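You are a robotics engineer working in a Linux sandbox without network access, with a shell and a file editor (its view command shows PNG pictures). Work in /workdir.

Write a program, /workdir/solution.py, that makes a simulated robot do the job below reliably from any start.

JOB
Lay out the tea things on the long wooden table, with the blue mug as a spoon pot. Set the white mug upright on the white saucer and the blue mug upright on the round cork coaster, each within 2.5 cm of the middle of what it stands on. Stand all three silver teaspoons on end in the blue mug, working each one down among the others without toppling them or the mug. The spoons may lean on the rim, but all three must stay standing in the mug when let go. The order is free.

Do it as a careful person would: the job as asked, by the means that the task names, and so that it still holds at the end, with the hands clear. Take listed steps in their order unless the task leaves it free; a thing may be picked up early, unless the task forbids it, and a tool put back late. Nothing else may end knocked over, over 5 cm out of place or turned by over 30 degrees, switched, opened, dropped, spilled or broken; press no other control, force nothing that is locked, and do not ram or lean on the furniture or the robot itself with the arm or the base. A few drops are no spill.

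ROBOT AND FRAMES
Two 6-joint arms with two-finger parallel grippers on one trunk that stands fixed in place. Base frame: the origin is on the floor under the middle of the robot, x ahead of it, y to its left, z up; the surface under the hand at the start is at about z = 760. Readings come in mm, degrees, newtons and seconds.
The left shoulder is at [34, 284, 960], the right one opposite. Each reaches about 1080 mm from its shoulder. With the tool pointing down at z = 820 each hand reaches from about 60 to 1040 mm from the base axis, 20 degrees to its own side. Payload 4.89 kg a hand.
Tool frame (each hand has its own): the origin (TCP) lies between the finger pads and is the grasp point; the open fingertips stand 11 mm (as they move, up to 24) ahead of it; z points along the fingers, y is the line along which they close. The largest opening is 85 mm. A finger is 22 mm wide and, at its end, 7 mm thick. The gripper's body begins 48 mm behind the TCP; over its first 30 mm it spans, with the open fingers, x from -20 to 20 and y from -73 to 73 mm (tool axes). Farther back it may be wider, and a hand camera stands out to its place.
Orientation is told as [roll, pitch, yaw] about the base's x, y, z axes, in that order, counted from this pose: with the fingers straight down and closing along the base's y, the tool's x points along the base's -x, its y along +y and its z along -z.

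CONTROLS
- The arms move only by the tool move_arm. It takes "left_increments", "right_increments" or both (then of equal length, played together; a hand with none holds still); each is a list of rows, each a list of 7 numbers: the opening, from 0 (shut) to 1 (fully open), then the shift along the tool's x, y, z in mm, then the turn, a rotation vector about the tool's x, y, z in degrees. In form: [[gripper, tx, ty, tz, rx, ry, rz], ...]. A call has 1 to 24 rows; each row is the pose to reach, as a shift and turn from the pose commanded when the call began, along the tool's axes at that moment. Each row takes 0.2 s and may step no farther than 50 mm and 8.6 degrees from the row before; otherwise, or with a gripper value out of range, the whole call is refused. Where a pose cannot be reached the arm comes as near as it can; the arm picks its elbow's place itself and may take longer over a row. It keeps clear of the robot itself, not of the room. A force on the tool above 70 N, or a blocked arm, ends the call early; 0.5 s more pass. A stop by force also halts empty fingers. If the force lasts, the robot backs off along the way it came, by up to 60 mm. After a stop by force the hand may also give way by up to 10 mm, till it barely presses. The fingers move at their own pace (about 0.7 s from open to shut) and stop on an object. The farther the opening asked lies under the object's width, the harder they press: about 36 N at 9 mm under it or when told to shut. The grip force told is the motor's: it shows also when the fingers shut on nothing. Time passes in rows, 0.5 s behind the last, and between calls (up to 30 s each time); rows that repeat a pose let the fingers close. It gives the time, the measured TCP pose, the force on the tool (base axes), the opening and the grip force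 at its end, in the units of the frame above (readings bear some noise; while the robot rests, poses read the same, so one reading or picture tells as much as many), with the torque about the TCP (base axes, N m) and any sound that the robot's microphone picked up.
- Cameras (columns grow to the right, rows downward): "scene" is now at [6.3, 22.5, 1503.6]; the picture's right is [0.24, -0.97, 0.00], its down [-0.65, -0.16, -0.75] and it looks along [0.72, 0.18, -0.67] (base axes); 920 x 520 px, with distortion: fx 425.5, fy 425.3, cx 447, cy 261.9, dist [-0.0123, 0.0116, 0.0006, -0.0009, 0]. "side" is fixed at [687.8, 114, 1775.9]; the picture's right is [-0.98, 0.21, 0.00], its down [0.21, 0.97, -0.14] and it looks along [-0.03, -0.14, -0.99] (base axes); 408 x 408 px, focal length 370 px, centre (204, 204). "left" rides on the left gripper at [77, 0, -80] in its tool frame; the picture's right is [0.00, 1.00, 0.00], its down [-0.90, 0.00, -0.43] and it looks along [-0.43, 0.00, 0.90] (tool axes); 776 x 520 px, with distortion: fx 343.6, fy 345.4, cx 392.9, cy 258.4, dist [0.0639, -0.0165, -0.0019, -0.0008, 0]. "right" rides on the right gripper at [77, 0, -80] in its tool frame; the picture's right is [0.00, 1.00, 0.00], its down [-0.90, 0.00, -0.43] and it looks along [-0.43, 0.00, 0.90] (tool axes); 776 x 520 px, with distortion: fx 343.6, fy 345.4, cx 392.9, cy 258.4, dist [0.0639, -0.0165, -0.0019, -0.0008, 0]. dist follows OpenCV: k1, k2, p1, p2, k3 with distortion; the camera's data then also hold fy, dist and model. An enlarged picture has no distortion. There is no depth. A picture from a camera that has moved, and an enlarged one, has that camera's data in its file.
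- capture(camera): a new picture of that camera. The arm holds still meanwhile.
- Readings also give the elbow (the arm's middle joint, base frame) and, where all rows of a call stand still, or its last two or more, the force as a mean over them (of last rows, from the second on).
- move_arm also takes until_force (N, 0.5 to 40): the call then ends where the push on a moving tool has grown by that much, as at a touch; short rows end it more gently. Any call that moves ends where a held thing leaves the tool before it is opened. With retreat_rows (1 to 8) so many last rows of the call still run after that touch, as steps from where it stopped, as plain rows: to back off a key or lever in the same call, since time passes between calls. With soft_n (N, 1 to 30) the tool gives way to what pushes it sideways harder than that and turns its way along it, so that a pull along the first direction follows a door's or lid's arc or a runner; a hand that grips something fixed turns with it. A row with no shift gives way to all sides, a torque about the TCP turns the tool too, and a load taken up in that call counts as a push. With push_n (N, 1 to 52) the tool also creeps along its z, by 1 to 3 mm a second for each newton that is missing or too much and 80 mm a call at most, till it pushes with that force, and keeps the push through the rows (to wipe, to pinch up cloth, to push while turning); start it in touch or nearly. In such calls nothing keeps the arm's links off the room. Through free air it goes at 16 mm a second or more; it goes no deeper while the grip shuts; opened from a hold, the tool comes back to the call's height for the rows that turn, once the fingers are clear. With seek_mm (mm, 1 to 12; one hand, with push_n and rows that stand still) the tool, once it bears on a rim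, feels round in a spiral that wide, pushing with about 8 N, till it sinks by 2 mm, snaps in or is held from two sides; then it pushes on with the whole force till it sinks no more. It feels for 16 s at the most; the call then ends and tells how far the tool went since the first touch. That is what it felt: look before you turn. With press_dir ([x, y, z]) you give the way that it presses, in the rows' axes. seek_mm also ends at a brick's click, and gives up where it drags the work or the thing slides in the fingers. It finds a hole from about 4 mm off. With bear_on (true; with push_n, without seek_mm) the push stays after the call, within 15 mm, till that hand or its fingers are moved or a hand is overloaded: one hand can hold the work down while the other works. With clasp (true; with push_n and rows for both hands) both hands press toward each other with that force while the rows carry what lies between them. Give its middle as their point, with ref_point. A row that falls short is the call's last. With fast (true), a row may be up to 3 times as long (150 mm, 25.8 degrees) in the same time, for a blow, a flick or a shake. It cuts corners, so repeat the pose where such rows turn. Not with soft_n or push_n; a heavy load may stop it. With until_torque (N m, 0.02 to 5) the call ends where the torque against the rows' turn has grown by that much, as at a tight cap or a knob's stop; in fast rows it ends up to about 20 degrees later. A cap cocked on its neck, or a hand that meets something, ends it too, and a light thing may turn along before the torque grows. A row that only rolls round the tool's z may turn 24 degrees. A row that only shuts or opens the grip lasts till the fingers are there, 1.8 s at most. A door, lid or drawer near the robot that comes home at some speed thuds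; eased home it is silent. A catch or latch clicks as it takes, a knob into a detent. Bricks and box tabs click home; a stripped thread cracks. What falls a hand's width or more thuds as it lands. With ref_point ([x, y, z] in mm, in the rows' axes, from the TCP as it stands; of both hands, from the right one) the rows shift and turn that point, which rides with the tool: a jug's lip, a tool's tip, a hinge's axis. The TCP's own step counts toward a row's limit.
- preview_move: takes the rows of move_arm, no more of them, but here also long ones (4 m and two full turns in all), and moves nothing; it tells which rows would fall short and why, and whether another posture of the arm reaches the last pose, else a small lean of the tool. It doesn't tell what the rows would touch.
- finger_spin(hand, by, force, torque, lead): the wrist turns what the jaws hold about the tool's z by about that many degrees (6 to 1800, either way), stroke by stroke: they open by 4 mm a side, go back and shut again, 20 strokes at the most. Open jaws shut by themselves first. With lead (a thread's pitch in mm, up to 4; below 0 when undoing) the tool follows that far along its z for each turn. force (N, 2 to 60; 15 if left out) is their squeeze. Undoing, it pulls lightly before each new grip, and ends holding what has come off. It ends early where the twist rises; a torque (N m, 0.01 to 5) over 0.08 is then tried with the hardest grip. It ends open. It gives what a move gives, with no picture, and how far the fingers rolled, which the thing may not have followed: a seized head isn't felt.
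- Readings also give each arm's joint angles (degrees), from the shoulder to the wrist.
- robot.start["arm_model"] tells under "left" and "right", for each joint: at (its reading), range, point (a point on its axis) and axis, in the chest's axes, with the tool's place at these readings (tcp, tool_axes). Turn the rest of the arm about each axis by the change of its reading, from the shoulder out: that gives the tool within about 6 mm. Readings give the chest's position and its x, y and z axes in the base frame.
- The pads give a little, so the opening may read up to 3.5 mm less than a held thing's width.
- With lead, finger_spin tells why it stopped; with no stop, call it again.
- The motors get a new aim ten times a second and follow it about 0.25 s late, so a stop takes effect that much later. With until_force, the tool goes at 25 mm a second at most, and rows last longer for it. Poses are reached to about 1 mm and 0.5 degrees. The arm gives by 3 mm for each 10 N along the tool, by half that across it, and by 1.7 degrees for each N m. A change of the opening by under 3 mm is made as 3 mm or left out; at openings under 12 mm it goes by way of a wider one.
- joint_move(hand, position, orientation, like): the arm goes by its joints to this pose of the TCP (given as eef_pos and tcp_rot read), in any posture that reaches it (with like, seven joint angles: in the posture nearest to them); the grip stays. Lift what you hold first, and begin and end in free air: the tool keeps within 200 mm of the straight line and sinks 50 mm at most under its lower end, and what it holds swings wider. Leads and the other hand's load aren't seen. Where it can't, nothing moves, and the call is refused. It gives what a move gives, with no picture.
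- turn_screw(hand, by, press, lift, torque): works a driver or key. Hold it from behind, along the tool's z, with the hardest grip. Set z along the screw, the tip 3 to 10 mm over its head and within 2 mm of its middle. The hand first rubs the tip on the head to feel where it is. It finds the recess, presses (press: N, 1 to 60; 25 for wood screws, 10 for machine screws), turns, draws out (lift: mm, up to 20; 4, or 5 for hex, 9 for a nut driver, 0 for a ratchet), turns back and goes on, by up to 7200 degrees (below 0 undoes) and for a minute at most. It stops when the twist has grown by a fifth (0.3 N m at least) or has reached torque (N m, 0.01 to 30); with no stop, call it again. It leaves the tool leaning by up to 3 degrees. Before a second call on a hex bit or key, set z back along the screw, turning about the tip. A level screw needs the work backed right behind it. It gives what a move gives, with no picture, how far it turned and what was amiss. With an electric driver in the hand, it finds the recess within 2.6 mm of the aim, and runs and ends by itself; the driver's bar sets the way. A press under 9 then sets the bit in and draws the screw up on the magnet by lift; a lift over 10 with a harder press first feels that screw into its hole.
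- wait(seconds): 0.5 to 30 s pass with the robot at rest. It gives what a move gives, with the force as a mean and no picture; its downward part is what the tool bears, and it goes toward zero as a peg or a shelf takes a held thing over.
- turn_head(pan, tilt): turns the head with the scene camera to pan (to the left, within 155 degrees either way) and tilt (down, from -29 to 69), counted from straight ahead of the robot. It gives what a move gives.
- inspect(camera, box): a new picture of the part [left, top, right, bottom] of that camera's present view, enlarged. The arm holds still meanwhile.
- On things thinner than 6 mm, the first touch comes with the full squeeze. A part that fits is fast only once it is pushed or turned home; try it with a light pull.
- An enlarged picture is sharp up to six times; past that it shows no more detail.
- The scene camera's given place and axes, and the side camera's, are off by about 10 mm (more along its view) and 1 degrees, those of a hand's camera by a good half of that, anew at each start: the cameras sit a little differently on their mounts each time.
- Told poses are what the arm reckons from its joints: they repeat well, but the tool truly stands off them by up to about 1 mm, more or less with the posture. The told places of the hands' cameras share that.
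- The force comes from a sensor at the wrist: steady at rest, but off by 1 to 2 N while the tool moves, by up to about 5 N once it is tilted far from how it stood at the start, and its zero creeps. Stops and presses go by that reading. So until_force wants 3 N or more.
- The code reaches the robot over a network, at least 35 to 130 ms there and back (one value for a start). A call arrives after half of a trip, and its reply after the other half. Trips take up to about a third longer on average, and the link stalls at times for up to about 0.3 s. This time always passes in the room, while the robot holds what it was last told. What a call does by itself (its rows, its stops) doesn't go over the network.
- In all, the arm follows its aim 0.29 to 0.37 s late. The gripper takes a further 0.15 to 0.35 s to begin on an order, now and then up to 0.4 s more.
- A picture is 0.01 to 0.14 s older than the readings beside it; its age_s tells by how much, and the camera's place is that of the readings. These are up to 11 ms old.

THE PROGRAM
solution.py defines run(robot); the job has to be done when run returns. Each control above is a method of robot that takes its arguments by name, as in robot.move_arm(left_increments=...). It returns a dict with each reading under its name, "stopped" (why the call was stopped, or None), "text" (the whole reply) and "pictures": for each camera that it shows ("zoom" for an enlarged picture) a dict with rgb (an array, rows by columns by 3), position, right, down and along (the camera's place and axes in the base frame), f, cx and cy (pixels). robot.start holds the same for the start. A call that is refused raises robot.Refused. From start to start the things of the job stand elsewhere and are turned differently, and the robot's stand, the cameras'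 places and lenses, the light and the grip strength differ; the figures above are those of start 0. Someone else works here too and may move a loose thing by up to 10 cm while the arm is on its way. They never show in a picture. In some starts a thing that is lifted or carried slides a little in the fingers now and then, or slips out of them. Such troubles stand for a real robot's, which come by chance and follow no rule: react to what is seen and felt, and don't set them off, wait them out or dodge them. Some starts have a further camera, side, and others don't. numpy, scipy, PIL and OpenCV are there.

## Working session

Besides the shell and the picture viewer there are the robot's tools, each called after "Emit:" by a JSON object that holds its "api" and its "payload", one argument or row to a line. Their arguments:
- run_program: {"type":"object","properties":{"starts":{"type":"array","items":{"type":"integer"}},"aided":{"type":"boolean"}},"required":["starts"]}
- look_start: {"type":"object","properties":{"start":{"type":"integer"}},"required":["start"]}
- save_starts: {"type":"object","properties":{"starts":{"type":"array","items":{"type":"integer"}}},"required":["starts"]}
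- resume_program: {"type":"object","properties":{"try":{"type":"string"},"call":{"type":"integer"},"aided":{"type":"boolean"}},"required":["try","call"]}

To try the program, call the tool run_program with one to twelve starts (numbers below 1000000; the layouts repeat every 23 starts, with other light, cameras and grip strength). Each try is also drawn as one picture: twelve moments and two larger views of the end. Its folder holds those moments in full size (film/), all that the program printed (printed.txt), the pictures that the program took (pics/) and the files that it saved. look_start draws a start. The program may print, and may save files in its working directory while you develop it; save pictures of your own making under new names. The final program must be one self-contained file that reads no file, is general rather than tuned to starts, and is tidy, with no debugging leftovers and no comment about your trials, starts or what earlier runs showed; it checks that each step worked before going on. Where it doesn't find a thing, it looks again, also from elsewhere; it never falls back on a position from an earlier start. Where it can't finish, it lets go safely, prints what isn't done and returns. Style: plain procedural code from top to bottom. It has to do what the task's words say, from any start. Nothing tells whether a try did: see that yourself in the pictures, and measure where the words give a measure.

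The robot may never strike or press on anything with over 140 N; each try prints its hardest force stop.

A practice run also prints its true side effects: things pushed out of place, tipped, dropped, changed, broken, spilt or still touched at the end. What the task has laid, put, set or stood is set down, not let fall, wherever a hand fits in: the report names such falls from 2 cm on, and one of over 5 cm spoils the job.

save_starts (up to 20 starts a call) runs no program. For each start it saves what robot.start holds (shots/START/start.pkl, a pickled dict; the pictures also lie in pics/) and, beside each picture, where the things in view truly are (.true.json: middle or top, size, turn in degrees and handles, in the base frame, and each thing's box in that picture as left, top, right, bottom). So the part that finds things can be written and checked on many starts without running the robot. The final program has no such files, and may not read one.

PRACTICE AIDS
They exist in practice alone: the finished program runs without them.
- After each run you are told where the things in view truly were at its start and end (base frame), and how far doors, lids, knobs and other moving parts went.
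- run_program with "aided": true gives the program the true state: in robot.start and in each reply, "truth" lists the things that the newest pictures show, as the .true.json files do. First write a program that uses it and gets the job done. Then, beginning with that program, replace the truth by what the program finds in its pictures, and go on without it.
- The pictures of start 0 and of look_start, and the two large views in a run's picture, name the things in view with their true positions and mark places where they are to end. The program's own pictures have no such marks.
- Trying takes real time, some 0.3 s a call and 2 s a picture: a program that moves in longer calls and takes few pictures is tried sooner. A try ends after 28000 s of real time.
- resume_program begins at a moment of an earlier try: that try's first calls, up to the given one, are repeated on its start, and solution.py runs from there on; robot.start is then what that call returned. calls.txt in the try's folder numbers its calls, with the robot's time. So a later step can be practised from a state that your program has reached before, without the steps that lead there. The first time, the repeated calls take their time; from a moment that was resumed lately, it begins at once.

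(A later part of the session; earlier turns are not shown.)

```bash
cd /workdir && cat src/c_plan.py
```

```text
# ---------------------------------------------------------------- clearance

NO_SPHERES = np.zeros((0, 4))
BARRED = 1e9
STAND_SIZE = {"saucer": (76.0, 20.0), "coaster": (51.0, 6.0)}
SPOON_SPHERES = np.array([(*handle_point(x), 4) for x in range(-66, 30, 8)]
                         + [(x, y, 8, 6.5) for x, y in ((36, -5), (36, 5), (47, -8), (47, 8), (58, -5), (58, 5), (64, 0))])
MUG_SPHERES = np.array([(0, 0, 40, 40), (0, 0, 60, 40)]
                       + [(*(28 * heading(a))[:2], z, 12) for a in range(0, 360, 45) for z in (10, 85)]
                       + [(r, 0, z, 9) for r, z in HANDLE_LOOP], float)


def in_batches(measure, spheres, size):
    """A measure for each sphere, taken for so many at a time to spare memory."""
    flat = spheres.reshape(-1, 4)
    return np.concatenate([measure(part) for part in np.array_split(flat, len(flat) // size + 1)]).reshape(spheres.shape[:-1])


def sphere_gap(spheres, others):
    return in_batches(lambda part: (cdist(others[:, :3], part[:, :3]) - others[:, 3:]).min(0, initial=1e3) - part[:, 3],
                      spheres, 1000)


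def spoon_spheres(spoons):
    return np.concatenate([NO_SPHERES] + [placed(SPOON_SPHERES, *spoon) for spoon in spoons])


def room_gap(points, skip):
    """The distance of points from the clutter, the table's ends, the trunk, and the mugs and stands other than skip."""
    gap = ndimage.map_coordinates(room["distance"], (points - CELLS[0, 0]).T / CELL, order=1, mode="nearest")
    gap = np.minimum(gap, np.minimum(points[:, 1] - room["ends"][0], room["ends"][1] - points[:, 1]))
    gap = np.minimum(gap, np.maximum(points[:, 0] - PLINTH_FRONT, points[:, 2] - PLINTH_TOP))
    gap = np.minimum(gap, flat_distance(points, MAST) - MAST_RADIUS)
    for name in set(things) - {skip}:
        r, z = flat_distance(points, things[name]), points[:, 2] - things[name][2]
        if name in STAND_OF:
            aside, above = np.abs(r - MUG_RADIUS + MUG_WALL / 2) - MUG_WALL / 2, z - MUG_HEIGHT
        else:
            aside, above = r - STAND_SIZE[name][0], z - STAND_SIZE[name][1]
        gap = np.minimum(gap, np.hypot(np.maximum(aside, 0), np.maximum(above, 0)))
    return gap


def clearance(spheres, others=NO_SPHERES, skip=None):
    """The gap of each sphere to what stands in the room and to the other spheres."""
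    loops = [placed(MUG_SPHERES[-len(HANDLE_LOOP):], things[name], turn("z", handles[name]))
             for name in STAND_OF if name in things and name != skip]
    gap = in_batches(lambda part: room_gap(part[:, :3], skip) - part[:, 3], spheres, 20000)
    return np.minimum(gap, sphere_gap(spheres, np.concatenate([others] + loops)))


def arm_clearance(hand, q, width, others=NO_SPHERES, skip=None):
    """The smallest gap of the pads and that of the rest of the arm; the pads may come down to the table."""
    spheres = arm_spheres(hand, q, width)
    gap = clearance(spheres, others, skip)
    rest = np.minimum(gap, spheres[..., 2] - spheres[..., 3] - TABLE)[..., PAD_SPHERES:].min(-1)
    return gap[..., :PAD_SPHERES].min(-1), np.where(within_limits(q), rest, -100.0)


def arm_hull(hand, q):
    """Fewer and somewhat larger spheres round an arm, for the other arm to keep away from."""
    fingers = np.array([(0, y, z, 38) for y in (-45, 0, 45) for z in (-5, -55)], float)
    p, axes, _ = forward_kinematics(hand, q)
    body = arm_spheres(hand, q, FULL_OPEN)[..., -len(LINK_RADII) - 6:, :]
    return np.concatenate([placed(fingers, p, axes), body], -2).reshape(-1, 4)


def reachable(q):
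    """Whether the arm can pass through each list of postures without a jump."""
    return within_limits(q).all(-1) & (np.abs(np.diff(q, axis=-2)) < 75).all((-1, -2))


def risk(gap, margin):
    """A cost that is small beyond the margin and grows fast within it."""
    return np.exp(np.minimum(-3 * gap / margin, 12))


def exposure(points):
    """How bad it would be if a load fell from these points. From higher up it leaps farther: into clutter or off the edge."""
    leap = points[..., 2] - TABLE + 40
    return leap / 100 + 3 * risk(map_value(room["bare"], points), leap) + 12 * risk(map_value(room["inside"], points), 1.5 * leap)


def free_spot(near, radius, others):
    """A bare place on the table that both arms reach well."""
    grid = plane_grid(AREA_MIDDLE, (260, 260), 10, TABLE).reshape(-1, 3)
    gap = clearance(np.column_stack([grid + 10 * UP, np.zeros(len(grid))]), others)
    gap = np.minimum(gap, np.minimum(map_value(room["bare"], grid), map_value(room["inside"], grid)))
    reach = np.maximum(*(flat_distance(grid, ARM_BASE * MIRROR[hand]) for hand in HANDS))
    cost = 30 * risk(gap - radius, 40) + flat_distance(grid, near) / 200 + np.maximum(reach - 780, 0) / 20
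    return grid[cost.argmin()]


# ---------------------------------------------------------------- planning

def route_costs(hand, corners, load):
    """The cost of going through each list of postures; load holds the spheres of what the hand carries."""
    share = np.linspace(0, 1, 14)[:, None]
    q = (corners[:, :-1, None] * (1 - share) + corners[:, 1:, None] * share).reshape(len(corners), -1, 6)
    others = np.concatenate([arm_hull(OTHER[hand], joints(OTHER[hand])), spoon_spheres(lying + standing)])
    carried = placed(load, *forward_kinematics(hand, q)[:2])
    spheres = np.concatenate([arm_spheres(hand, q, max(opening[hand], grip_width(hand))), carried], -2)
    gap = np.minimum(clearance(spheres, others), spheres[..., 2] - spheres[..., 3] - TABLE).min(-1)
    travel = np.linalg.norm(np.diff(spheres[..., :3], axis=1), axis=-1).max(-1)
    toll = 1 + 40 * risk(gap, 40) + (3 * exposure(carried[..., :3].mean(-2)) if len(load) else 0)
    tight = gap.min(1) < min(gap[0, 0] - 3, gap[0, -1] - 3, 15)
    return (travel * (toll[:, 1:] + toll[:, :-1])).sum(1) + BARRED * tight


def plan_route(hand, goal, load):
    """Postures between which the arm goes to the goal."""
    start, count = joints(hand), 120
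    vias = start + np.sort(random.uniform(0, 1, (count, 2, 1)), 1) * (goal - start)
    for spread in (1.6, 1.0, 0.6, 0.3):
        noise = random.normal([0, -4, 0, 0, 0, 0], [12, 9, 14, 14, 12, 16], (count, 2, 6))
        noise[..., 3] += noise[..., 1] + noise[..., 2]
        noise[::2, 1] = noise[::2, 0]
        vias = np.clip(vias + noise * np.linspace(0, spread, count)[:, None, None], JOINT_LOW + 1, JOINT_HIGH - 1)
        corners = np.concatenate([np.tile(start, (count, 1, 1)), vias, np.tile(goal, (count, 1, 1))], 1)
        cost = route_costs(hand, corners, load)
        vias = vias[cost.argsort()[np.arange(count) % 6]]
    return corners[cost.argmin()] if cost.min() < BARRED else None


def plan_view(hand, point, busy, side=None):
    """A posture from which the hand's camera sees the point, clear of the other arm's postures in busy."""
    count = 2500
    axes = tool_axes(random.uniform(-180, 180, count), random.uniform(-25, 50, count), random.uniform(-25, 25, count))
    sight = apply(axes, np.column_stack([random.uniform(-0.4, -0.1, count), random.uniform(-0.4, 0.4, count), np.ones(count)]))
    eye = point - sight * random.uniform(230, 520, (count, 1))
    q = inverse_kinematics(hand, eye - axes @ CAMERA_PLACE, axes)
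    keep = within_limits(q) & (eye[:, 2] - point[2] > 0.7 * flat_distance(eye, point))
    q, eye = q[keep], eye[keep]
    if not len(q):
        return None
    others = np.concatenate([arm_hull(OTHER[hand], busy), spoon_spheres(standing)])
    gap = np.minimum(*arm_clearance(hand, q, FULL_OPEN, others))
    line = point + np.linspace(0.2, 0.9, 10)[:, None] * (eye - point)[:, None]
    line = np.concatenate([line, np.zeros(line.shape[:2] + (1,))], -1)
    blocked = risk(clearance(line, arm_spheres(OTHER[hand], busy[-1], 30)).min(1), 60)
    cost = 20 * risk(gap, 60) + 10 * blocked + np.linalg.norm(eye - point, axis=1) / 120
    cost += np.abs(q - joints(hand)).max(1) / 300
    if side is not None:
        cost += 3 * (1 - unit(eye - point) @ side)
    cost[gap < 30] = np.inf
    return q[cost.argmin()] if np.isfinite(cost.min()) else None


PINCH_OPEN, PINCH_HOVER = 34.0, 65.0


def rim_pinches(count):
    """Tool poses, in the frame of a mug, with one finger inside its wall and one outside."""
    yaw = random.uniform(-180, 180, count)
    axes = tool_axes(yaw, random.uniform(-45, 45, count))
    wall = (MUG_RADIUS - MUG_WALL / 2) * heading(yaw + random.choice([-90, 90], count))
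    depth = np.interp(-axes[:, 2, 2], [0.8, 0.96], [9, 16])
    return wall + (MUG_HEIGHT - depth[:, None]) * UP - 12 * axes[..., 2], axes


def plan_mug(name, target, hands, held=None):
    """How to take a mug by its rim and carry it, low and upright, to the target.

    With held, the tool's pose in the mug's frame, the mug is in the hand already.
    """
    count, start, best = 5000, things[name], None
    share = np.linspace(0, 1, 9)
    spoons = spoon_spheres(lying if name == "blue mug" else lying + standing)
    for hand in hands:
        offset, grip = rim_pinches(count) if held is None else (np.tile(held[0], (count, 1)), np.tile(held[1], (count, 1, 1)))
        spin, bow = random.uniform(-1, 1, (2, count, 1)) * np.array([130, 110])[:, None, None]
        lift = random.choice([28, 28, 28, 45, 70, 120], (count, 1))
        feet = start + share[:, None] * (target - start)
        feet = feet + (bow * np.sin(np.pi * share))[..., None] * heading(bearing(target - start) + 90)
        feet[..., 2] = TABLE + np.maximum(lift, 22 + stand_height(feet))
        feet = np.concatenate([np.tile(start, (count, 1, 1)), feet, np.tile(target, (count, 1, 1))], 1)
        frames = turn("z", handles[name] + spin * np.r_[0, share, 1])
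        p, axes = feet + apply(frames, offset[:, None]), frames @ grip[:, None]
        q = inverse_kinematics(hand, p, axes)
        q_ends = inverse_kinematics(hand, p[:, [0, -1]] + PINCH_HOVER * UP, axes[:, [0, -1]])
        keep = np.flatnonzero(reachable(q) & within_limits(q_ends).all(1))[:900]
        if not len(keep):
            continue
        feet, frames, p, axes, q, q_ends = (part[keep] for part in (feet, frames, p, axes, q, q_ends))
        coming = np.linspace(q[:, 0], q_ends[:, 0], 4, axis=1)
        own = [gap.min(1) for gap in arm_clearance(hand, coming, PINCH_OPEN, spoon_spheres(standing))]
        arm = np.minimum(*arm_clearance(hand, np.concatenate([q, q_ends], 1), PINCH_OPEN, spoons, name)).min(1)
        mug = clearance(placed(MUG_SPHERES, feet[:, 2:-1], frames[:, 2:-1]), spoons, name).min((1, 2))
        cost = 10 * (risk(np.minimum(*own), 8) * (held is None) + risk(arm, 35) + risk(mug, 15))
        cost += exposure(feet[:, 2:-2]).mean(1) + lift[keep, 0] / 100 + np.abs(spin[keep, 0]) / 150 + np.abs(bow[keep, 0]) / 200
        cost += (axes[:, 0, 2, 2] + 1) * 5 + 3 * risk(q[..., 2].min(1) - JOINT_LOW[2], 25)
        if name == "blue mug":
            cost += np.abs(wrap(bearing(frames[:, -1, :, 0]) - bearing(target))) / 150
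        cost[(arm < 8) | (mug < 2) | ((np.minimum(*own) < 1) & (held is None))] = np.inf
        i = cost.argmin()
        if np.isfinite(cost[i]) and (best is None or cost[i] < best["cost"]):
            best = dict(cost=cost[i], hand=hand, target=target, p=p[i], axes=axes[i], q=q[i], hover=q_ends[i, 0],
                        held=(offset[keep[i]], grip[keep[i]]), handle=bearing(frames[i, -1, :, 0]),
                        gaps=(own[0][i], own[1][i], arm[i], mug[i]))
    return best


def stand_height(points):
    """The height over the table of the rim of a stand that a mug at these points comes near."""
    return np.max([height * ramp(flat_distance(points, things[name]) - radius - MUG_RADIUS, 90, 30)
                   for name, (radius, height) in STAND_SIZE.items() if name in things], axis=0, initial=0)


SPOON_OPEN, SPOON_HOVER, SPOON_RISE, RELEASE_OPEN = 24.0, 85.0, 102.0, 16.0


def face_down(spoon):
    return spoon[1][2, 2] < 0


def spoon_grips(spoon, from_end, yaw, tilt, roll):
    """Tool poses round a lying spoon's handle with the fingertips on the table, and how deep they hold it."""
    origin, frame = spoon
    axes = tool_axes(bearing(frame[:, 0]) + yaw, tilt, roll)
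    point = origin + handle_point(from_end - SPOON_HALF) @ frame.T
    slopes = np.abs(axes[..., 2, :])
    depth = (point[..., 2] - TABLE - slopes[..., :2] @ [11, SPOON_OPEN / 2 + 7]) / slopes[..., 2]
    return point - (24 - depth)[..., None] * axes[..., 2], axes, depth


def in_frame(pose, p, axes):
    """A pose, told in the frame of another."""
    return (p - pose[0]) @ pose[1], pose[1].T @ axes


def out_of_frame(pose, p, axes):
    return pose[0] + apply(pose[1], p), pose[1] @ axes


def pick_cost(hand, p, axes, others):
    """The cost of coming down to these tool poses at the table, and the postures on the way."""
    heights = np.array([SPOON_HOVER, 35.0, 0.0])[:, None] * UP
    q = inverse_kinematics(hand, p[..., None, :] + heights, np.repeat(axes[..., None, :, :], 3, -3))
    pads, rest = (gap.min(-1) for gap in arm_clearance(hand, q, SPOON_OPEN, others))
    cost = 4 * (risk(pads, 12) + risk(rest, 15) + risk(q[..., 2].min(-1) - JOINT_LOW[2], 15))
    return np.where((pads < 0) | (rest < 2) | ~on_table(p + 24 * axes[..., 2]), np.inf, cost), q


def other_spoons(spoon):
    return spoon_spheres([other for other in lying + standing if other is not spoon])


def plan_shift(spoon):
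    """How to take a spoon that lies awkwardly by its neck and lay it down at a handier place."""
    count, best, others = 1500, None, other_spoons(spoon)
    target = free_spot(spoon[0], 95, others)
    for hand in HANDS:
        shape = random.uniform([55, -40, -25], [84, 40, 25], (count, 3)) if not face_down(spoon) else \
            random.uniform([15, -40, -25], [55, 40, 25], (count, 3))
        p, axes, depth = spoon_grips(spoon, shape[:, 0], random.choice([0, 180], count), shape[:, 1], shape[:, 2])
        spin = random.uniform(-90, 90, count)
        laid = target + apply(turn("z", spin), p - at_height(spoon[0], TABLE)), turn("z", spin) @ axes
        (taking, q), (laying, q_laid) = pick_cost(hand, p, axes, others), pick_cost(hand, *laid, others)
        cost = taking + laying + 6 * risk(depth, 10) + np.abs(shape[:, 1:]) @ [0.02, 0.08] + np.abs(spin) / 100
        i = cost.argmin()
        if np.isfinite(cost[i]) and (best is None or cost[i] < best["cost"]):
            best = dict(cost=cost[i], hand=hand, spoon=spoon, grip=in_frame(spoon, p[i], axes[i]), q=q[i], q_laid=q_laid[i],
                        target=target, yaw=bearing(spoon[1][:, 0]) + spin[i], gaps=(*shape[i], depth[i], spin[i]))
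    return best


def plan_drag(spoon):
    """How to draw a spoon clear of its neighbours or of the edge, with the shut fingers on its bowl."""
    count, best, others = 2000, None, other_spoons(spoon)
    bowl = at_height(spoon[0] + 47 * spoon[1][:, 0], TABLE + (18 if face_down(spoon) else 7))
    for hand in HANDS:
        axes = tool_axes(random.uniform(-180, 180, count), random.uniform(-35, 35, count), random.uniform(-20, 20, count))
        way = heading(random.uniform(-180, 180, count)) * random.uniform(50, 150, (count, 1))
        lifts, shares = np.array([[SPOON_HOVER, 35, 0, 0, 0, 0, SPOON_HOVER], [0, 0, 0, 0.3, 0.6, 1, 1]])[..., None]
        p = (bowl - 24 * axes[..., 2])[:, None] + lifts * UP + shares * way[:, None]
        q = inverse_kinematics(hand, p, np.repeat(axes[:, None], len(lifts), 1))
        pads, rest = (gap.min(1) for gap in arm_clearance(hand, q, 0, others))
        middle = bowl + way - 47 * unit(way + 60 * spoon[1][:, 0])
        room_there = np.minimum(map_value(room["inside"], middle) - 50, clearance(np.c_[middle, np.zeros(count)], others))
        cost = 2 * risk(pads, 6) + 4 * risk(rest, 12) + 10 * risk(room_there, 120) + 8 * (axes[:, 2, 2] + 1)
        cost += np.linalg.norm(way, axis=1) / 200 + 1 - unit(way) @ spoon[1][:, 0]
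        cost[(pads < -3) | (rest < 0) | ~reachable(q)] = np.inf
        i = cost.argmin()
        if np.isfinite(cost[i]) and (best is None or cost[i] < best["cost"]):
            best = dict(cost=cost[i], hand=hand, spoon=spoon, hover=q[i, 0], p=p[i, 2], axes=axes[i], way=way[i],
                        gaps=(pads[i], rest[i], room_there[i], axes[i, 2, 2]))
    return best


def chosen_spoons(grip, choices):
    """The poses in the blue mug for rows of: the hand's heading, then seen along it the places of the
    spoon's tip and of its handle at the rim, and the tip's height over the floor."""
    ahead, aside = heading(choices[:, 0]), heading(choices[:, 0] + 90)
    base = things["blue mug"] + choices[:, 5:] * UP
    tip = base + MUG_FLOOR * UP + choices[:, 1:2] * ahead + choices[:, 2:3] * aside
    rest = base + MUG_HEIGHT * UP + choices[:, 3:4] * ahead + choices[:, 4:5] * aside
    return leaning_spoon(tip, rest, heading(choices[:, 0] - np.degrees(np.arctan2(*grip[1][1:, 2]))))


def insertion_cost(hand, grip, choices):
    """The cost of each way to stand a spoon in the mug, and the postures from above it to the way out."""
    mug, (origins, frames) = things["blue mug"], chosen_spoons(grip, choices)
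    p, axes = out_of_frame((origins, frames), *grip)
    rises = np.array([SPOON_RISE, 60, 40, 25, 12, 0])[:, None] * UP
    path = np.concatenate([p[:, None] + rises, np.moveaxis(way_out(p, axes), 0, 1)], 1)
    q = inverse_kinematics(hand, path, np.repeat(axes[:, None], path.shape[1], 1))
    earlier = spoon_spheres(standing)
    pads, rest = (gap.min(1) for gap in arm_clearance(hand, q, RELEASE_OPEN, np.concatenate([earlier, spoon_spheres(lying)])))
    spoon = placed(SPOON_SPHERES, origins[:, None] + np.linspace(90, 0, 10)[:, None] * UP, frames[:, None])
    among = sphere_gap(spoon, earlier).min((1, 2))
    wall = MUG_RADIUS - MUG_WALL - (flat_distance(spoon[:, -1, -7:, :3], mug) + spoon[:, -1, -7:, 3]).max(1)
    tip, handle, short = choices[:, 1:3], choices[:, 3:5], choices[:, 5]
    lean = handle - tip
    cost = 6 * (risk(pads, 6) + risk(rest, 5) + risk(wall, 6)) + 2 * risk(among, 10)
    cost += 2 * risk(q[..., 2].min(1) - JOINT_LOW[2], 15) + short / 4 + np.maximum(short - 11, 0)
    # Let go, it is to sink away from the hand onto a free part of the rim. The bowls stand one before the other.
    cost += risk(lean[:, 0] - np.abs(lean[:, 1]) - 8, 12) + np.abs(np.linalg.norm(handle, axis=1) - 30) / 15
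    cost += np.abs(tip[:, 0] - (7, -6, -17)[min(len(standing), 2)]) / 3 + np.abs(tip[:, 1]) / 20
    sunk = origins + frames @ SPOON_REST
    sunk = sunk - unit(frames[..., 0] * [1, 1, 0]) * (33 - flat_distance(sunk, mug))[:, None]
    for origin, frame in standing:
        cost += 1.5 * risk(flat_distance(sunk, origin + frame @ SPOON_REST), 20)
    # A wrist that reaches round to the other arm's side hides the mug from the cameras.
    across = wrap(bearing(mug - ARM_BASE * MIRROR[hand]) - choices[:, 0]) * MIRROR[hand][1]
    cost += np.maximum(across - 15, 0) / 20
    if not standing:
        cost += np.abs(across + 20) / 40 + np.abs(handle[:, 1]) / 20
    cost += 100.0 * ((pads < 0) | (rest < 1) | ~reachable(q))
    insertion_cost.gaps = np.column_stack([pads, rest, among, wall])
    return cost, q


def way_out(p, axes):
    """The tool's places as it leaves a spoon in the mug: back and up, then straight up."""
    back = p - 30 * axes[..., 2] + 15 * UP
    return np.stack([back, back + 70 * UP])


def plan_insertion(hand, grip, guess=None):
    """Where a spoon in this grip goes down in the blue mug with the most room."""
    low, high = np.array([-400, -22, -16, -5, -28, 0]), np.array([400, 16, 16, 30, 28, 14])
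    choices = random.uniform(low, high, (700, 6))
    choices[:, 0] = bearing(things["blue mug"] - ARM_BASE * MIRROR[hand]) + random.uniform(-130, 130, len(choices))
    if guess is not None:
        choices = guess + random.normal(0, [5, 3, 3, 3, 3, 2], (200, 6))
    for spread, keep in ((1.0, 25), (0.7, 12), (0.4, 6), (0.2, 3)):
        choices = np.clip(choices, low, high)
        best = choices[insertion_cost(hand, grip, choices)[0].argsort()[:keep]]
        nudge = random.normal(0, spread * np.array([12, 5, 4, 6, 6, 4]), (200, 6))
        choices = np.concatenate([best, np.clip(best[random.integers(keep, size=200)] + nudge, low, high)])
    cost, q = insertion_cost(hand, grip, choices)
    i = cost.argmin()
    spoon = tuple(part[i] for part in chosen_spoons(grip, choices))
    return dict(cost=cost[i], q=q[i], spoon=spoon, choice=choices[i], gaps=np.r_[insertion_cost.gaps[i], choices[i]]) if cost[i] < 100 else None


def plan_spoon():
    """The spoon that is best taken next: by which hand, in which grip, and how it goes into the mug."""
    best = None
    for hand in HANDS:
        for yaw in (0, 180):
            picks = []
            for spoon in lying:
                p, axes, _ = spoon_grips(spoon, 32 if face_down(spoon) else 43, yaw, 0, 0)
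                picks.append((*pick_cost(hand, p, axes, other_spoons(spoon)), spoon, in_frame(spoon, p, axes)))
            cost, q, spoon, grip = min(picks, key=lambda pick: pick[0])
            insertion = plan_insertion(hand, grip) if np.isfinite(cost) else None
            if insertion is not None and (best is None or cost + insertion["cost"] < best["cost"]):
                best = dict(cost=cost + insertion["cost"], hand=hand, spoon=spoon, grip=grip, q=q, insertion=insertion)
    return best
```

```bash
cd /workdir && cat src/d_move.py
```

```text
# ---------------------------------------------------------------- moving

def send(robot, hand, positions, axes, **guards):
    """Take the tool through these poses. Tells why it stopped short, or None."""
    for first in range(0, len(positions), 24):
        p, frame = tool_pose(hand)
        shifts = (positions[first:first + 24] - p) @ frame
        turns = Rotation.from_matrix(frame.T @ axes[first:first + 24]).as_rotvec(degrees=True)
        rows = np.column_stack([np.full(len(shifts), opening[hand] / FULL_OPEN), shifts, turns])
        try:
            if note(robot.move_arm(**{hand + "_increments": rows.tolist()}, **guards))["stopped"]:
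                return state["stopped"]
        except robot.Refused as refusal:
            debug("REFUSED", refusal)
            return str(refusal)
    return None


def glide(robot, hand, positions, axes=None, step=25.0, **guards):
    """Go in straight lines through one or more poses, by about step mm a row."""
    p, frame = tool_pose(hand)
    positions = np.vstack([p, positions])
    axes = np.broadcast_to(frame if axes is None else axes, (len(positions) - 1, 3, 3))
    frames = Rotation.from_matrix(np.concatenate([frame[None], axes]))
    lengths = np.maximum(np.linalg.norm(np.diff(positions, axis=0), axis=1) / step,
                         np.degrees((frames[:-1].inv() * frames[1:]).magnitude()) / 4)
    marks = np.r_[0, np.cumsum(np.ceil(lengths + 1e-6))]
    rows = np.arange(1, marks[-1] + 1)
    return send(robot, hand, np.column_stack([np.interp(rows, marks, part) for part in positions.T]),
                Slerp(marks, frames)(rows).as_matrix(), **guards)


def swing(robot, hand, postures, step=42.0):
    """Go through these postures, with the joints turning evenly between them."""
    corners = np.vstack([joints(hand), postures])
    q = np.concatenate([np.linspace(a, b, 400) for a, b in zip(corners, corners[1:])])
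    p, axes, _ = forward_kinematics(hand, q)
    frames = Rotation.from_matrix(axes)
    lengths = np.maximum(np.linalg.norm(np.diff(p, axis=0), axis=1) / step,
                         np.degrees((frames[:-1].inv() * frames[1:]).magnitude()) / (step / 6))
    total = np.cumsum(lengths)
    rows = np.minimum(np.searchsorted(total, np.linspace(0, total[-1], int(total[-1]) + 2)[1:]) + 1, len(q) - 1)
    return send(robot, hand, p[rows], axes[rows])


def travel(robot, hand, goal, load=NO_SPHERES):
    """Go to a posture by a clear route. Tells whether the arm got there."""
    for _ in range(3):
        corners = plan_route(hand, goal, load)
        if corners is not None:
            stopped = swing(robot, hand, corners[1:], 28.0 if len(load) else 42.0)
            return not stopped and np.abs(joints(hand) - goal).max() < 8
    return False


def set_grip(robot, hand, width):
    opening[hand] = width
    note(robot.move_arm(**{hand + "_increments": [[width / FULL_OPEN, 0, 0, 0, 0, 0, 0]] * 2}))


def lower(robot, hand, p, beyond, step=2.0):
    """Go straight down until something is touched, at most beyond mm under p. Tells the height over p."""
    glide(robot, hand, p - beyond * UP, step=step, until_force=3.0)
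    return tool_pose(hand)[0][2] - p[2]


def rise(robot, hand, height, **guards):
    return glide(robot, hand, tool_pose(hand)[0] + height * UP, **guards)


def holds(hand):
    return opening[hand] == 0 and 1.5 < grip_width(hand) < 16


def high_posture(hand, x, y, z, yaw):
    """The posture for a pose with the fingers down, given for the right hand and mirrored for the left."""
    return inverse_kinematics(hand, np.array([x, y, z]) * MIRROR[hand], tool_axes(yaw * MIRROR[hand][1]))


def park(robot, hand):
    """Take a hand out of the way, high up on its own side."""
    goal = high_posture(hand, 400, -350, 1200, 0)
    if np.abs(joints(hand) - goal).max() > 2 and not (room and travel(robot, hand, goal)):
        rise(robot, hand, max(1150 - tool_pose(hand)[0][2], 0))
        swing(robot, hand, goal)


# ---------------------------------------------------------------- looking

SURVEY_POSES = ((450, -130, 0), (660, -80, -80), (750, -130, 0), (740, -230, 80), (760, -200, 150), (520, -280, 90))
SURVEY_SHIFTS = ((0, 0, 0, 0), (-50, 40, -20, 4), (25, -20, -45, -4))
KIND_OF = {"white mug": "mug", "blue mug": "mug", "saucer": "saucer", "coaster": "coaster"}
MUG_OUTLINE = np.array([(*(MUG_RADIUS + 3) * heading(a)[:2], z) for a in range(0, 360, 20) for z in (2, MUG_HEIGHT + 3)])
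CLOSE_SPAN = 220.0
head = {}                                   # the head camera's whole picture, for aiming enlarged ones


def snap(robot, camera, box=None):
    """A picture, with the spheres of the robot as it stood."""
    if box is None:
        picture = robot.capture(camera=camera)["pictures"][camera]
    else:
        picture = robot.inspect(camera=camera, box=[int(edge) for edge in box])["pictures"]["zoom"]
    body = [arm_spheres(hand, joints(hand), grip_width(hand))[:FINGER_SPHERES if hand == camera else None] for hand in HANDS]
    return dict(picture, camera=camera, robot=np.concatenate(body))


def enlarged(robot, picture, point, span):
    """A picture from the same camera that takes in about span mm round the point."""
    size = np.array(picture["rgb"].shape[1::-1], float)
    zoom = np.clip(size[1] * np.linalg.norm(point - picture["position"]) / picture["f"] / span, 1.0, 6.0)
    corner = np.clip(np.ravel(project(picture, point[None])) - size / zoom / 2, 0, size - size / zoom)
    return snap(robot, picture["camera"], np.r_[corner, corner + size / zoom])


def hand_view(robot, hand, point, close):
    picture = snap(robot, hand)
    return make_view(enlarged(robot, picture, point, CLOSE_SPAN) if close else picture)


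def look(robot, point, close=False):
    """Views of a point from the head and from each hand that has it in sight."""
    views = [make_view(enlarged(robot, head, point, CLOSE_SPAN if close else 2 * CLOSE_SPAN))]
    for hand in HANDS:
        p, axes = tool_pose(hand)
        x, y, z = (point - p) @ axes - CAMERA_PLACE
        if 0 < z < 600 and -1.3 < x / z < 0.3 and abs(y / z) < 1.0:
            views.append(hand_view(robot, hand, point, close and z > 180))
    return views


def watch(robot, hand, point, busy, side=None):
    """Set the idle hand where it sees the point and is out of the other arm's way."""
    busy = np.vstack([joints(OTHER[hand]), busy])
    goal = plan_view(hand, point, busy, side)
    opening[hand] = FULL_OPEN
    if goal is None or not travel(robot, hand, goal):
        park(robot, hand)


def without(views, names):
    """The views with the named mugs masked."""
    masked = [dict(view, seen=view["seen"].copy()) for view in views]
    for view in masked:
        for name in names:
            blank_out(view, things[name] + MUG_OUTLINE)
    return masked


def locate(views, name, reach):
    """Bring a mug's or stand's place up to date, if it shows within reach of where it was."""
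    kind, guess = KIND_OF[name], things[name]
    if kind != "mug":
        views = without(views, [mug for mug in STAND_OF if mug in things])
    for attempt in range(2):
        place, score, shown = fit_round(views, kind, guess, 10)
        debug("locate", name, place, score, shown)
        if score > (0.5 if kind == "mug" else 0.42) and shown > 0.35 and flat_distance(place, guess) < 9:
            things[name] = place
            return True
        guess = round_candidates(views, kind, things[name], reach, guess[2])[0][0]
    return False


def look_into_mug(robot, expected):
    """Find the spoons that stand in the blue mug, from more sides if fewer show. Tells whether all were seen."""
    point, views = things["blue mug"] + 110 * UP, []
    facing = bearing(sum((frame[:, 0] for _, frame in standing), -0.01 * unit(point)))
    for low, high in ((20, 60), (75, 115), (0, 90)):
        for hand in HANDS:
            sides = heading(facing + np.array([-1, 1]) * random.uniform(low, high))
            side = sides[(sides @ (ARM_BASE * MIRROR[hand] - ARM_BASE * MIRROR[OTHER[hand]])).argmax()]
            watch(robot, hand, point, joints(OTHER[hand]), unit(side + 0.8 * UP))
            views.append(hand_view(robot, hand, point, True))
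        overview = [make_view(enlarged(robot, head, point, CLOSE_SPAN))]
        if not locate(views + overview, "blue mug", 12):
            return False
        standing[:] = find_standing(views + overview, expected)
        if len(standing) == expected:
            return True
    return False


def survey(robot, number):
    """Look over the whole table from many sides, each time from other places, and find everything anew."""
    dx, dy, spin, pan = SURVEY_SHIFTS[number % len(SURVEY_SHIFTS)]
    for hand in HANDS:
        opening[hand] = FULL_OPEN
        park(robot, hand)
    note(robot.turn_head(pan=pan, tilt=50))
    head.update(snap(robot, "scene"))
    pictures = [dict(head), enlarged(robot, head, AREA_MIDDLE, 600)]
    for hand in HANDS:
        for x, y, yaw in SURVEY_POSES:
            swing(robot, hand, high_posture(hand, x + dx, y + dy, 1150, yaw + spin))
            pictures.append(snap(robot, hand))
        swing(robot, hand, high_posture(hand, 400, -350, 1200, 0))
    if number == 0:
        for camera in mount_error:
            learn_colours(camera, [picture for picture in pictures if picture["camera"] == camera])
    views = [make_view(picture) for picture in pictures]
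    if number == 0:
        near = [view for view in views if view["camera"] != "scene"]
        marks = [(kind, place) for kind, count in (("mug", 2), ("saucer", 1), ("coaster", 1))
                 for place, _ in round_candidates(near, kind, AREA_MIDDLE, AREA_HALF, slack=10, count=count)]
        calibrate(views, calibrate(views, marks, rough=True), rough=False)
    find_all(views)
    if "blue mug" in things and len(lying) < 3:
        look_into_mug(robot, 3 - len(lying))
    else:
        standing.clear()


def find_all(views):
    before = dict(things)
    things.clear()
    mugs = [fit_round(views, "mug", guess, 8) for guess, _ in round_candidates(views, "mug", AREA_MIDDLE, AREA_HALF, TABLE + 3, 5, 2)]
    debug("mugs", mugs, [blueness(views, place) for place, _, _ in mugs])
    for place, score, _ in mugs:
        if score > 0.5:
            things.setdefault("blue mug" if blueness(views, place) > 0.4 else "white mug", place)
    bare = without(views, list(things))
    for name in STAND_SIZE:
        guess = round_candidates(bare, name, AREA_MIDDLE, AREA_HALF)[0][0]
        place, score, _ = fit_round(bare, name, guess, 6)
        debug("survey", name, place, score)
        if score > (0.25 if name in before and flat_distance(place, before[name]) < 15 else 0.4):
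            things[name] = place
    for name in set(STAND_OF) & set(things):
        raised = any(flat_distance(things[name], things[stand]) < 40 for stand in set(STAND_SIZE) & set(things))
        things[name] = fit_round(views, "mug", at_height(things[name], STAND_TOP if raised else TABLE), 5)[0]
        handles[name] = handle_bearing(views, name, things[name])
    lying.clear()
    heights = map_table(views)
    for place, yaw, score in spoon_candidates(bare, AREA_MIDDLE, AREA_HALF - [40, 140], 4):
        spoon, contrast = max((fit_spoon(bare, place, yaw, over) for over in (False, True)), key=lambda fit: fit[1])
        debug("spoon", spoon[0], yaw, score, contrast)
        if score > 0.4 and contrast > 0.3:
            lying.append(spoon)
    map_clutter(views, heights)
    debug("things", things, handles)
```

```bash
cd /workdir && cat src/e_job.py; cat dev/t7.py; cat dev/t27.py; cat dev/b2.sh; cat dev/sub.py
```

```text
# ---------------------------------------------------------------- the mugs

def on_stand(name):
    stand = STAND_OF[name]
    return name in things and stand in things and flat_distance(things[name], things[stand]) < 15


def take_mug(robot, name, plan):
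    """Pinch a mug's rim. Tells whether the hand has it."""
    hand, planned = plan["hand"], things[name]
    park(robot, hand)
    watch(robot, OTHER[hand], plan["target"], np.vstack([plan["hover"], plan["q"][::2]]))
    opening[hand] = PINCH_OPEN
    if not travel(robot, hand, plan["hover"]):
        return False
    if not locate(look(robot, planned + MUG_HEIGHT * UP), name, 20) or flat_distance(things[name], planned) > 12:
        return False
    pinch = plan["p"][0] + things[name] - planned
    glide(robot, hand, pinch + (PINCH_HOVER - 15) * UP, plan["axes"][0])
    if lower(robot, hand, pinch, 0, step=4) > 4:
        return False
    set_grip(robot, hand, 0)
    debug("pinched", grip_width(hand))
    plan["p"][1] += things[name] - planned
    return holds(hand)


def carry_mug(robot, name, plan):
    """Carry the held mug to just over its target. Tells whether it is still in the hand."""
    stopped = glide(robot, plan["hand"], plan["p"][1:-1], plan["axes"][1:-1], step=18)
    things[name], handles[name] = plan["target"] + plan["p"][-2] - plan["p"][-1], plan["handle"]
    return holds(plan["hand"]) and not stopped


def check_pinch(robot, name, plan):
    """The tool's pose in the frame of the held mug: the planned one, unless the mug is seen to have slid."""
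    tool = tool_pose(plan["hand"])
    foot, lean, contrast = fit_pinched(make_view(snap(robot, plan["hand"])), things[name], tool)
    debug("hangs", foot - things[name], float(np.degrees(np.arccos(lean[2, 2]))), contrast)
    if contrast < 0.35 or (flat_distance(foot, things[name]) < 13 and lean[2, 2] > np.cos(np.radians(6.5))):
        return plan["held"]
    things[name] = foot
    return in_frame((foot, lean @ turn("z", handles[name])), *tool)


def place_mug(robot, name):
    """Set a mug on its stand. Tells whether that worked.

    Where no one grip reaches both, or the stand doesn't show and may be under the mug, it is set aside first.
    """
    stand = STAND_OF[name]
    aside = free_spot((things[name] + things.get(stand, AREA_MIDDLE)) / 2, 85, spoon_spheres(lying))
    plan = plan_mug(name, at_height(things[stand], STAND_TOP), HANDS) if stand in things else None
    plan = plan or plan_mug(name, aside, HANDS)
    debug("plan", name, plan and (plan["hand"], plan["cost"], plan["gaps"], plan["handle"], plan["target"]))
    if plan is None or not take_mug(robot, name, plan) or not carry_mug(robot, name, plan):
        return False
    hand, target = plan["hand"], plan["target"]
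    for _ in range(4):
        held = check_pinch(robot, name, plan)
        # The stand may have been moved meanwhile. Where it hasn't, the mug may well hide it.
        if target is not aside and locate(look(robot, target), stand, 130):
            target = at_height(things[stand], STAND_TOP)
        if held is plan["held"] and flat_distance(target, plan["target"]) < 8:
            break
        plan = plan_mug(name, target, [hand], held) or plan_mug(name, aside, [hand], held)
        debug("again", plan and (plan["cost"], plan["gaps"], plan["handle"], plan["target"]))
        if plan is None or not carry_mug(robot, name, plan):
            return False
        target = plan["target"]
    rest = plan["p"][-1] + target - plan["target"]
    glide(robot, hand, rest + 16 * UP, plan["axes"][-1], step=4, until_force=3.0)
    height = lower(robot, hand, rest, 10)
    debug("set down", height, grip_width(hand))
    set_grip(robot, hand, PINCH_OPEN - 4)
    rise(robot, hand, PINCH_HOVER, step=12)
    things[name] = target
    views = look(robot, target + MUG_HEIGHT / 2 * UP)
    return stand in things and not standing and locate(views, name, 20) and (target is aside or on_stand(name))


# ---------------------------------------------------------------- the spoons

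ON_EDGE = 4.8                               # a handle that reads thinner has rolled between the pads


def find_again(robot, spoon):
    """A lying spoon's pose as seen from close by, or None if it has gone."""
    found, contrast = fit_spoon(look(robot, spoon[0]), spoon[0], bearing(spoon[1][:, 0]), face_down(spoon))
    debug("hover", found[0] - spoon[0], bearing(found[1][:, 0]) - bearing(spoon[1][:, 0]), contrast)
    return found if contrast > 0.3 else None


def take_spoon(robot, plan):
    """Pick up a lying spoon. Tells whether the hand has it."""
    hand, planned = plan["hand"], plan["spoon"]
    opening[hand] = 50.0
    misses.append(planned[0])
    spoon = find_again(robot, planned) if travel(robot, hand, plan["q"][0]) else None
    if spoon is None:
        return False
    p, axes = out_of_frame(spoon, *plan["grip"])
    opening[hand] = SPOON_OPEN
    glide(robot, hand, [p + 60 * UP, p + 55 * UP, p + 26 * UP], axes, step=10)
    height = lower(robot, hand, p, 8)
    if abs(height) > 3.5:
        debug("touch", height)
        return False
    rise(robot, hand, 1.0)
    set_grip(robot, hand, 0)
    debug("gripped", height, grip_width(hand))
    if not holds(hand) or grip_width(hand) < ON_EDGE:
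        return False
    misses.pop()
    lying[:] = [other for other in lying if other is not planned]
    rise(robot, hand, 35, step=10)
    return holds(hand)


def held_spheres(grip):
    """The spheres of a held spoon in the tool's frame."""
    return placed(SPOON_SPHERES, *in_frame(grip, np.zeros(3), np.eye(3)))


def lay_spoon(robot, hand, grip, q):
    """Lay the held spoon on the table; q ends with the postures just over the place and at it."""
    if not holds(hand) or not travel(robot, hand, q[-2], held_spheres(grip)) or not holds(hand):
        return False
    lower(robot, hand, forward_kinematics(hand, q[-1])[0], 5)
    set_grip(robot, hand, SPOON_OPEN)
    rise(robot, hand, SPOON_HOVER, step=12)
    return True


def cheapest(plans):
    return min(filter(None, plans), key=lambda plan: plan["cost"], default=None)


def shift_spoon(robot, plan):
    """Lay a spoon that can't be taken for the mug at a handier place. Tells whether that worked."""
    debug("plan shift", plan["hand"], plan["cost"], plan["gaps"], plan["target"])
    hand = plan["hand"]
    park(robot, OTHER[hand])
    if not take_spoon(robot, plan) or not lay_spoon(robot, hand, plan["grip"], plan["q_laid"]):
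        return False
    spoon = find_again(robot, resting(plan["target"], plan["yaw"], face_down(plan["spoon"])))
    lying.extend([spoon] if spoon else [])
    return spoon is not None


def drag_spoon(robot, spoons):
    """Draw one of these spoons, which the fingers can't get round, into the open."""
    plan = cheapest(map(plan_drag, spoons))
    debug("plan drag", plan and (plan["hand"], plan["cost"], plan["gaps"], plan["way"]))
    if plan is None:
        return
    hand = plan["hand"]
    misses.clear()
    park(robot, OTHER[hand])
    opening[hand] = 3.0
    if travel(robot, hand, plan["hover"]):
        glide(robot, hand, plan["p"] + 35 * UP, plan["axes"], step=10)
        height = lower(robot, hand, plan["p"], 10)
        debug("touch", height)
        glide(robot, hand, tool_pose(hand)[0] + plan["way"] - 0.5 * UP, step=5, until_force=12.0)
        rise(robot, hand, SPOON_HOVER, step=12)


def work_down(robot, hand, grip, choice):
    """Lower the held spoon into the mug, trying its tip beside whatever it meets, or else draw it out again.

    Tells whether it is down.
    """
    over = tool_pose(hand)[0][2]
    for ahead, aside in ((0, 0), (-6, 0), (-2, 6), (-2, -6), (5, 0)):
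        nudged = choice + [0, ahead, aside, 0, 0, 0]
        if np.hypot(*nudged[1:3]) > 25 and (ahead or aside):
            continue
        p, axes = (part[0] for part in out_of_frame(chosen_spoons(grip, nudged[None]), *grip))
        glide(robot, hand, at_height(p, tool_pose(hand)[0][2]), axes, step=4, until_force=3.0)
        height = lower(robot, hand, p, 0, step=3)
        debug("down", height, choice[5], grip_width(hand), state[hand + "_force"])
        if height < 4 or not holds(hand):
            return True
        rise(robot, hand, 5)
    rise(robot, hand, over - tool_pose(hand)[0][2], step=8)
    return False


def aim_spoon(robot, hand, grip, insertion):
    """Over the mug, see where it stands and how the spoon sits in the fingers. Tells the grip and a plan to suit."""
    mug, tool = things["blue mug"], tool_pose(hand)
    views = look(robot, mug + 150 * UP, close=True)
    if not locate(views, "blue mug", 12) or flat_distance(things["blue mug"], mug) > 10:
        return grip, None
    expected = out_of_frame(tool, *in_frame(grip, np.zeros(3), np.eye(3)))
    rolls = (90, -90) if grip_width(hand) < ON_EDGE else (0,)
    spoon, score = max((fit_held(views, expected, tool, roll) for roll in rolls), key=lambda fit: fit[1])
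    slid = spoon[0] - expected[0] + (spoon[1] - expected[1]) @ SPOON_TIP
    debug("held", grip_width(hand), score, slid @ tool[1])
    if score > 0.05 and np.linalg.norm(slid) > 4:
        grip = in_frame(spoon, *tool)
    insertion = plan_insertion(hand, grip, insertion["choice"])
    debug("replan", insertion and (insertion["cost"], insertion["gaps"]))
    if insertion is None or swing(robot, hand, insertion["q"][0], 15.0) or not holds(hand):
        return grip, None
    return grip, insertion


def stand_spoon(robot, plan):
    """Stand one more spoon in the blue mug. Tells whether that worked."""
    hand, grip, insertion, mug = plan["hand"], plan["grip"], plan["insertion"], things["blue mug"]
    debug("plan spoon", hand, grip[1][0, 0], plan["cost"], insertion["gaps"])
    edge_on = insertion["spoon"][1][:, 1]
    edge_on = edge_on * np.sign(edge_on @ (ARM_BASE * MIRROR[OTHER[hand]] - mug))
    park(robot, hand)
    watch(robot, OTHER[hand], mug + 140 * UP, np.vstack([plan["q"][::2], insertion["q"][[5, 6, 0]]]), unit(edge_on + UP))
    if not take_spoon(robot, plan):
        return False
    arrived = travel(robot, hand, insertion["q"][0], held_spheres(grip)) and holds(hand)
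    grip, insertion = aim_spoon(robot, hand, grip, insertion) if arrived else (grip, None)
    if insertion is None or not work_down(robot, hand, grip, insertion["choice"]):
        lay_spoon(robot, hand, grip, plan["q"])
        return False
    set_grip(robot, hand, RELEASE_OPEN)
    glide(robot, hand, way_out(*tool_pose(hand)), step=8)
    standing.append(insertion["spoon"])
    released.append(insertion["spoon"])
    return look_into_mug(robot, len(standing))


def handle_spoon(robot):
    """Stand a spoon in the mug, or else make one easier to take. Tells whether all went as foreseen."""
    stubborn = [spoon for spoon in lying if sum(flat_distance(spoon[0], place) < 25 for place in misses) > 1]
    if not stubborn:
        plan = plan_spoon()
        if plan is not None:
            return stand_spoon(robot, plan)
        plan = cheapest(map(plan_shift, lying))
        if plan is not None:
            return shift_spoon(robot, plan)
    drag_spoon(robot, stubborn or lying)
    return False


# ---------------------------------------------------------------- the job

def let_go(robot):
    """Put down gently whatever a hand still holds, and take the hand up."""
    for hand in HANDS:
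        p = tool_pose(hand)[0]
        if holds(hand) and p[2] > TABLE + 30:
            lower(robot, hand, at_height(p, TABLE), 0, step=3)
        if opening[hand] == 0:
            set_grip(robot, hand, SPOON_OPEN)
        if p[2] < TABLE + 170:
            rise(robot, hand, 70, step=12)


def left_to_do():
    """What isn't done, as far as the pictures show."""
    left = [f"the {name} was not found" for name in KIND_OF if name not in things]
    left += [f"the {name} does not stand on the {stand}" for name, stand in STAND_OF.items() if not on_stand(name)]
    if lying or len(standing) < 3:
        left.append(f"{len(standing)} of 3 spoons are seen standing in the blue mug, {len(lying)} lying on the table")
    return left


def next_step(failures):
    """The mug that is to be placed next, or "spoon", or None. What has failed again and again is left."""
    steps = [name for name in ("white mug", "blue mug") if name in things and not on_stand(name)]
    steps += ["spoon"] if lying and "blue mug" in things else []
    return next((step for step in steps if failures.count(step) < (16 if step == "spoon" else 5)), None)


def run(robot):
    note(robot.start)
    failures, idle_looks = [], 0
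    for number in range(30):
        survey(robot, number)
        step = next_step(failures) if number or len(things) == len(KIND_OF) else None
        idle_looks = 0 if step else idle_looks + 1
        if not left_to_do() or idle_looks == 3:
            break
        for _ in range(10):
            if step is None:
                break
            if not (handle_spoon(robot) if step == "spoon" else place_mug(robot, step)):
                debug("SETBACK", step, state["stopped"])
                failures.append(step)
                break
            step = next_step(failures)
        let_go(robot)
    for hand in HANDS:
        park(robot, hand)
    print("Not done: " + "; ".join(left_to_do()) if left_to_do() else "The tea things are laid out.")
exec(open('dev/off.py').read())
R=pickle.load(open('dev/rooms.pkl','rb'))
def setup(s):
    T=truth_of(s); sa=T['saucer'][0]
    r,s0=min(R.values(),key=lambda e:flat_distance(e[1],sa))
    d=np.rint((sa-s0)[:2]/CELL).astype(int)
    room.update({k:np.roll(v,d,(0,1)) for k,v in r.items() if k!='ends'}); room['ends']=(r['ends'][0]+(sa-s0)[1],r['ends'][1])
    things.clear(); things.update({n:T[n][0] for n in T if n!='spoons'}); handles.update({n:T[n][1] for n in STAND_OF})
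    lying[:]=[(p,turn('z',y)) for p,y in T['spoons']]; standing[:]=[]
    return T
f=lambda a:' '.join(f'{x:.0f}' for x in a)
if __name__=='__main__':
  for s in map(int,sys.argv[1:]) if len(sys.argv)>1 else range(23):
    t0=time.time(); T=setup(s); print(s,'coaster',f(things['coaster'][:2]),len(lying))
    for n in ('white mug','blue mug'):
        tg=at_height(things[STAND_OF[n]],STAND_TOP); P=plan_mug(n,tg,HANDS)
        if P is None: print('   NONE',n)
        else:
            print(f"   {n[:5]} {P['hand'][0]} c{P['cost']:.1f} gaps {f(P['gaps'])} tilt {np.degrees(np.arccos(-P['axes'][0][2,2])):.0f} lift {P['p'][5,2]-P['p'][0,2]:.0f} h {P['handle']:.0f}",end=';'); handles[n]=P['handle']
        things[n]=tg
    print()
    shifts=0
    while lying:
        P=plan_spoon()
        if P is None:
            print('\n   NO SPOON',[(f(p[:2]),round(bearing(a[:,0]))) for p,a in lying],end=' '); S=plan_shift(lying[0]); shifts+=1
            if S is None or shifts>3: print('NO SHIFT'); break
            print('shift',S['hand'],round(S['cost'],1),f(S['gaps']),f(S['target'])); lying[0]=resting(S['target'],S['yaw'],face_down(lying[0])); continue
        I=P['insertion']; print(f"   {P['hand'][0]}{int(P['grip'][1][0,0]>0)} c{P['cost']:.1f} {f(I['gaps'])}",end=';')
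        lying[:]=[o for o in lying if o is not P['spoon']]
        mug=things['blue mug']; o,a=I['spoon']; tip=at_height(o+a@SPOON_TIP,mug[2]+7); d=unit((o+a@SPOON_REST-tip)*[1,1,0]); tip=tip-3*d
        t=np.linspace(0,70,71)[:,None]; r=tip+t*d; r=r[flat_distance(r,mug)<33][-1]
        standing.append(leaning_spoon(tip,at_height(r,mug[2]+95),a[:,2]))
    print(' t',round(time.time()-t0))
import sys,re
__name__='x'; exec(open('dev/lg.py').read())
def debug(*a):
    if a[0]=='spoon': print('   ',a[1][:2].round(),a[2],round(a[3],2),round(a[4],2),end=';')
for run_,n in [a.split(':') for a in sys.argv[1:]]:
    L=getlog(run_); ks=[int(re.search(r'p(\d+)\]',l).group(1)) for l in open(f'runs/{run_}/debug.txt') if '] mugs' in l]
    k=ks[int(n)]; at(L[k-1]); standing.clear()
    print(run_,k,{tuple(np.round(t['centre'])) for e in L[k-14:k] for t in (e['truth'] or []) if t['name']=='teaspoon'} .__repr__().replace('np.float64',''))
    find_all([make_view(e['picture']) for e in L[k-14:k]]); print(); print(list(things))
    for s in lying:
        S=plan_shift(s); D=plan_drag(s)
        print('  ',s[0],'shift',S and round(S['cost'],1),'drag',D and (D['hand'],round(D['cost'],1),np.round(D['gaps'],1),D['way']))
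sh dev/brief.sh $1 | sed -e 's/gripped [-0-9.]* /g/g; s/pinched /p/g; s/set down /sd/g; s/held /h/g; s/STOP stopped in row \([0-9]*\)[^S]*SETBACK spoon[^:]*: the hthing[ a-z]*l\{0,1\} /SLIP\1 /; s/STOP chaos/X/; s/SETBACK/SB/g; s/ \+/ /g; s/spoon chaos//; s/SB spoon None/SB/' | cut -c1-${2:-170}
def sub(f,a,b):
    s=open(f).read(); assert s.count(a)==1,(f,a,s.count(a)); open(f,'w').write(s.replace(a,b))
K,V,P,M,J=['src/'+n+'.py' for n in ('a_kin','b_vis','c_plan','d_move','e_job')]
```

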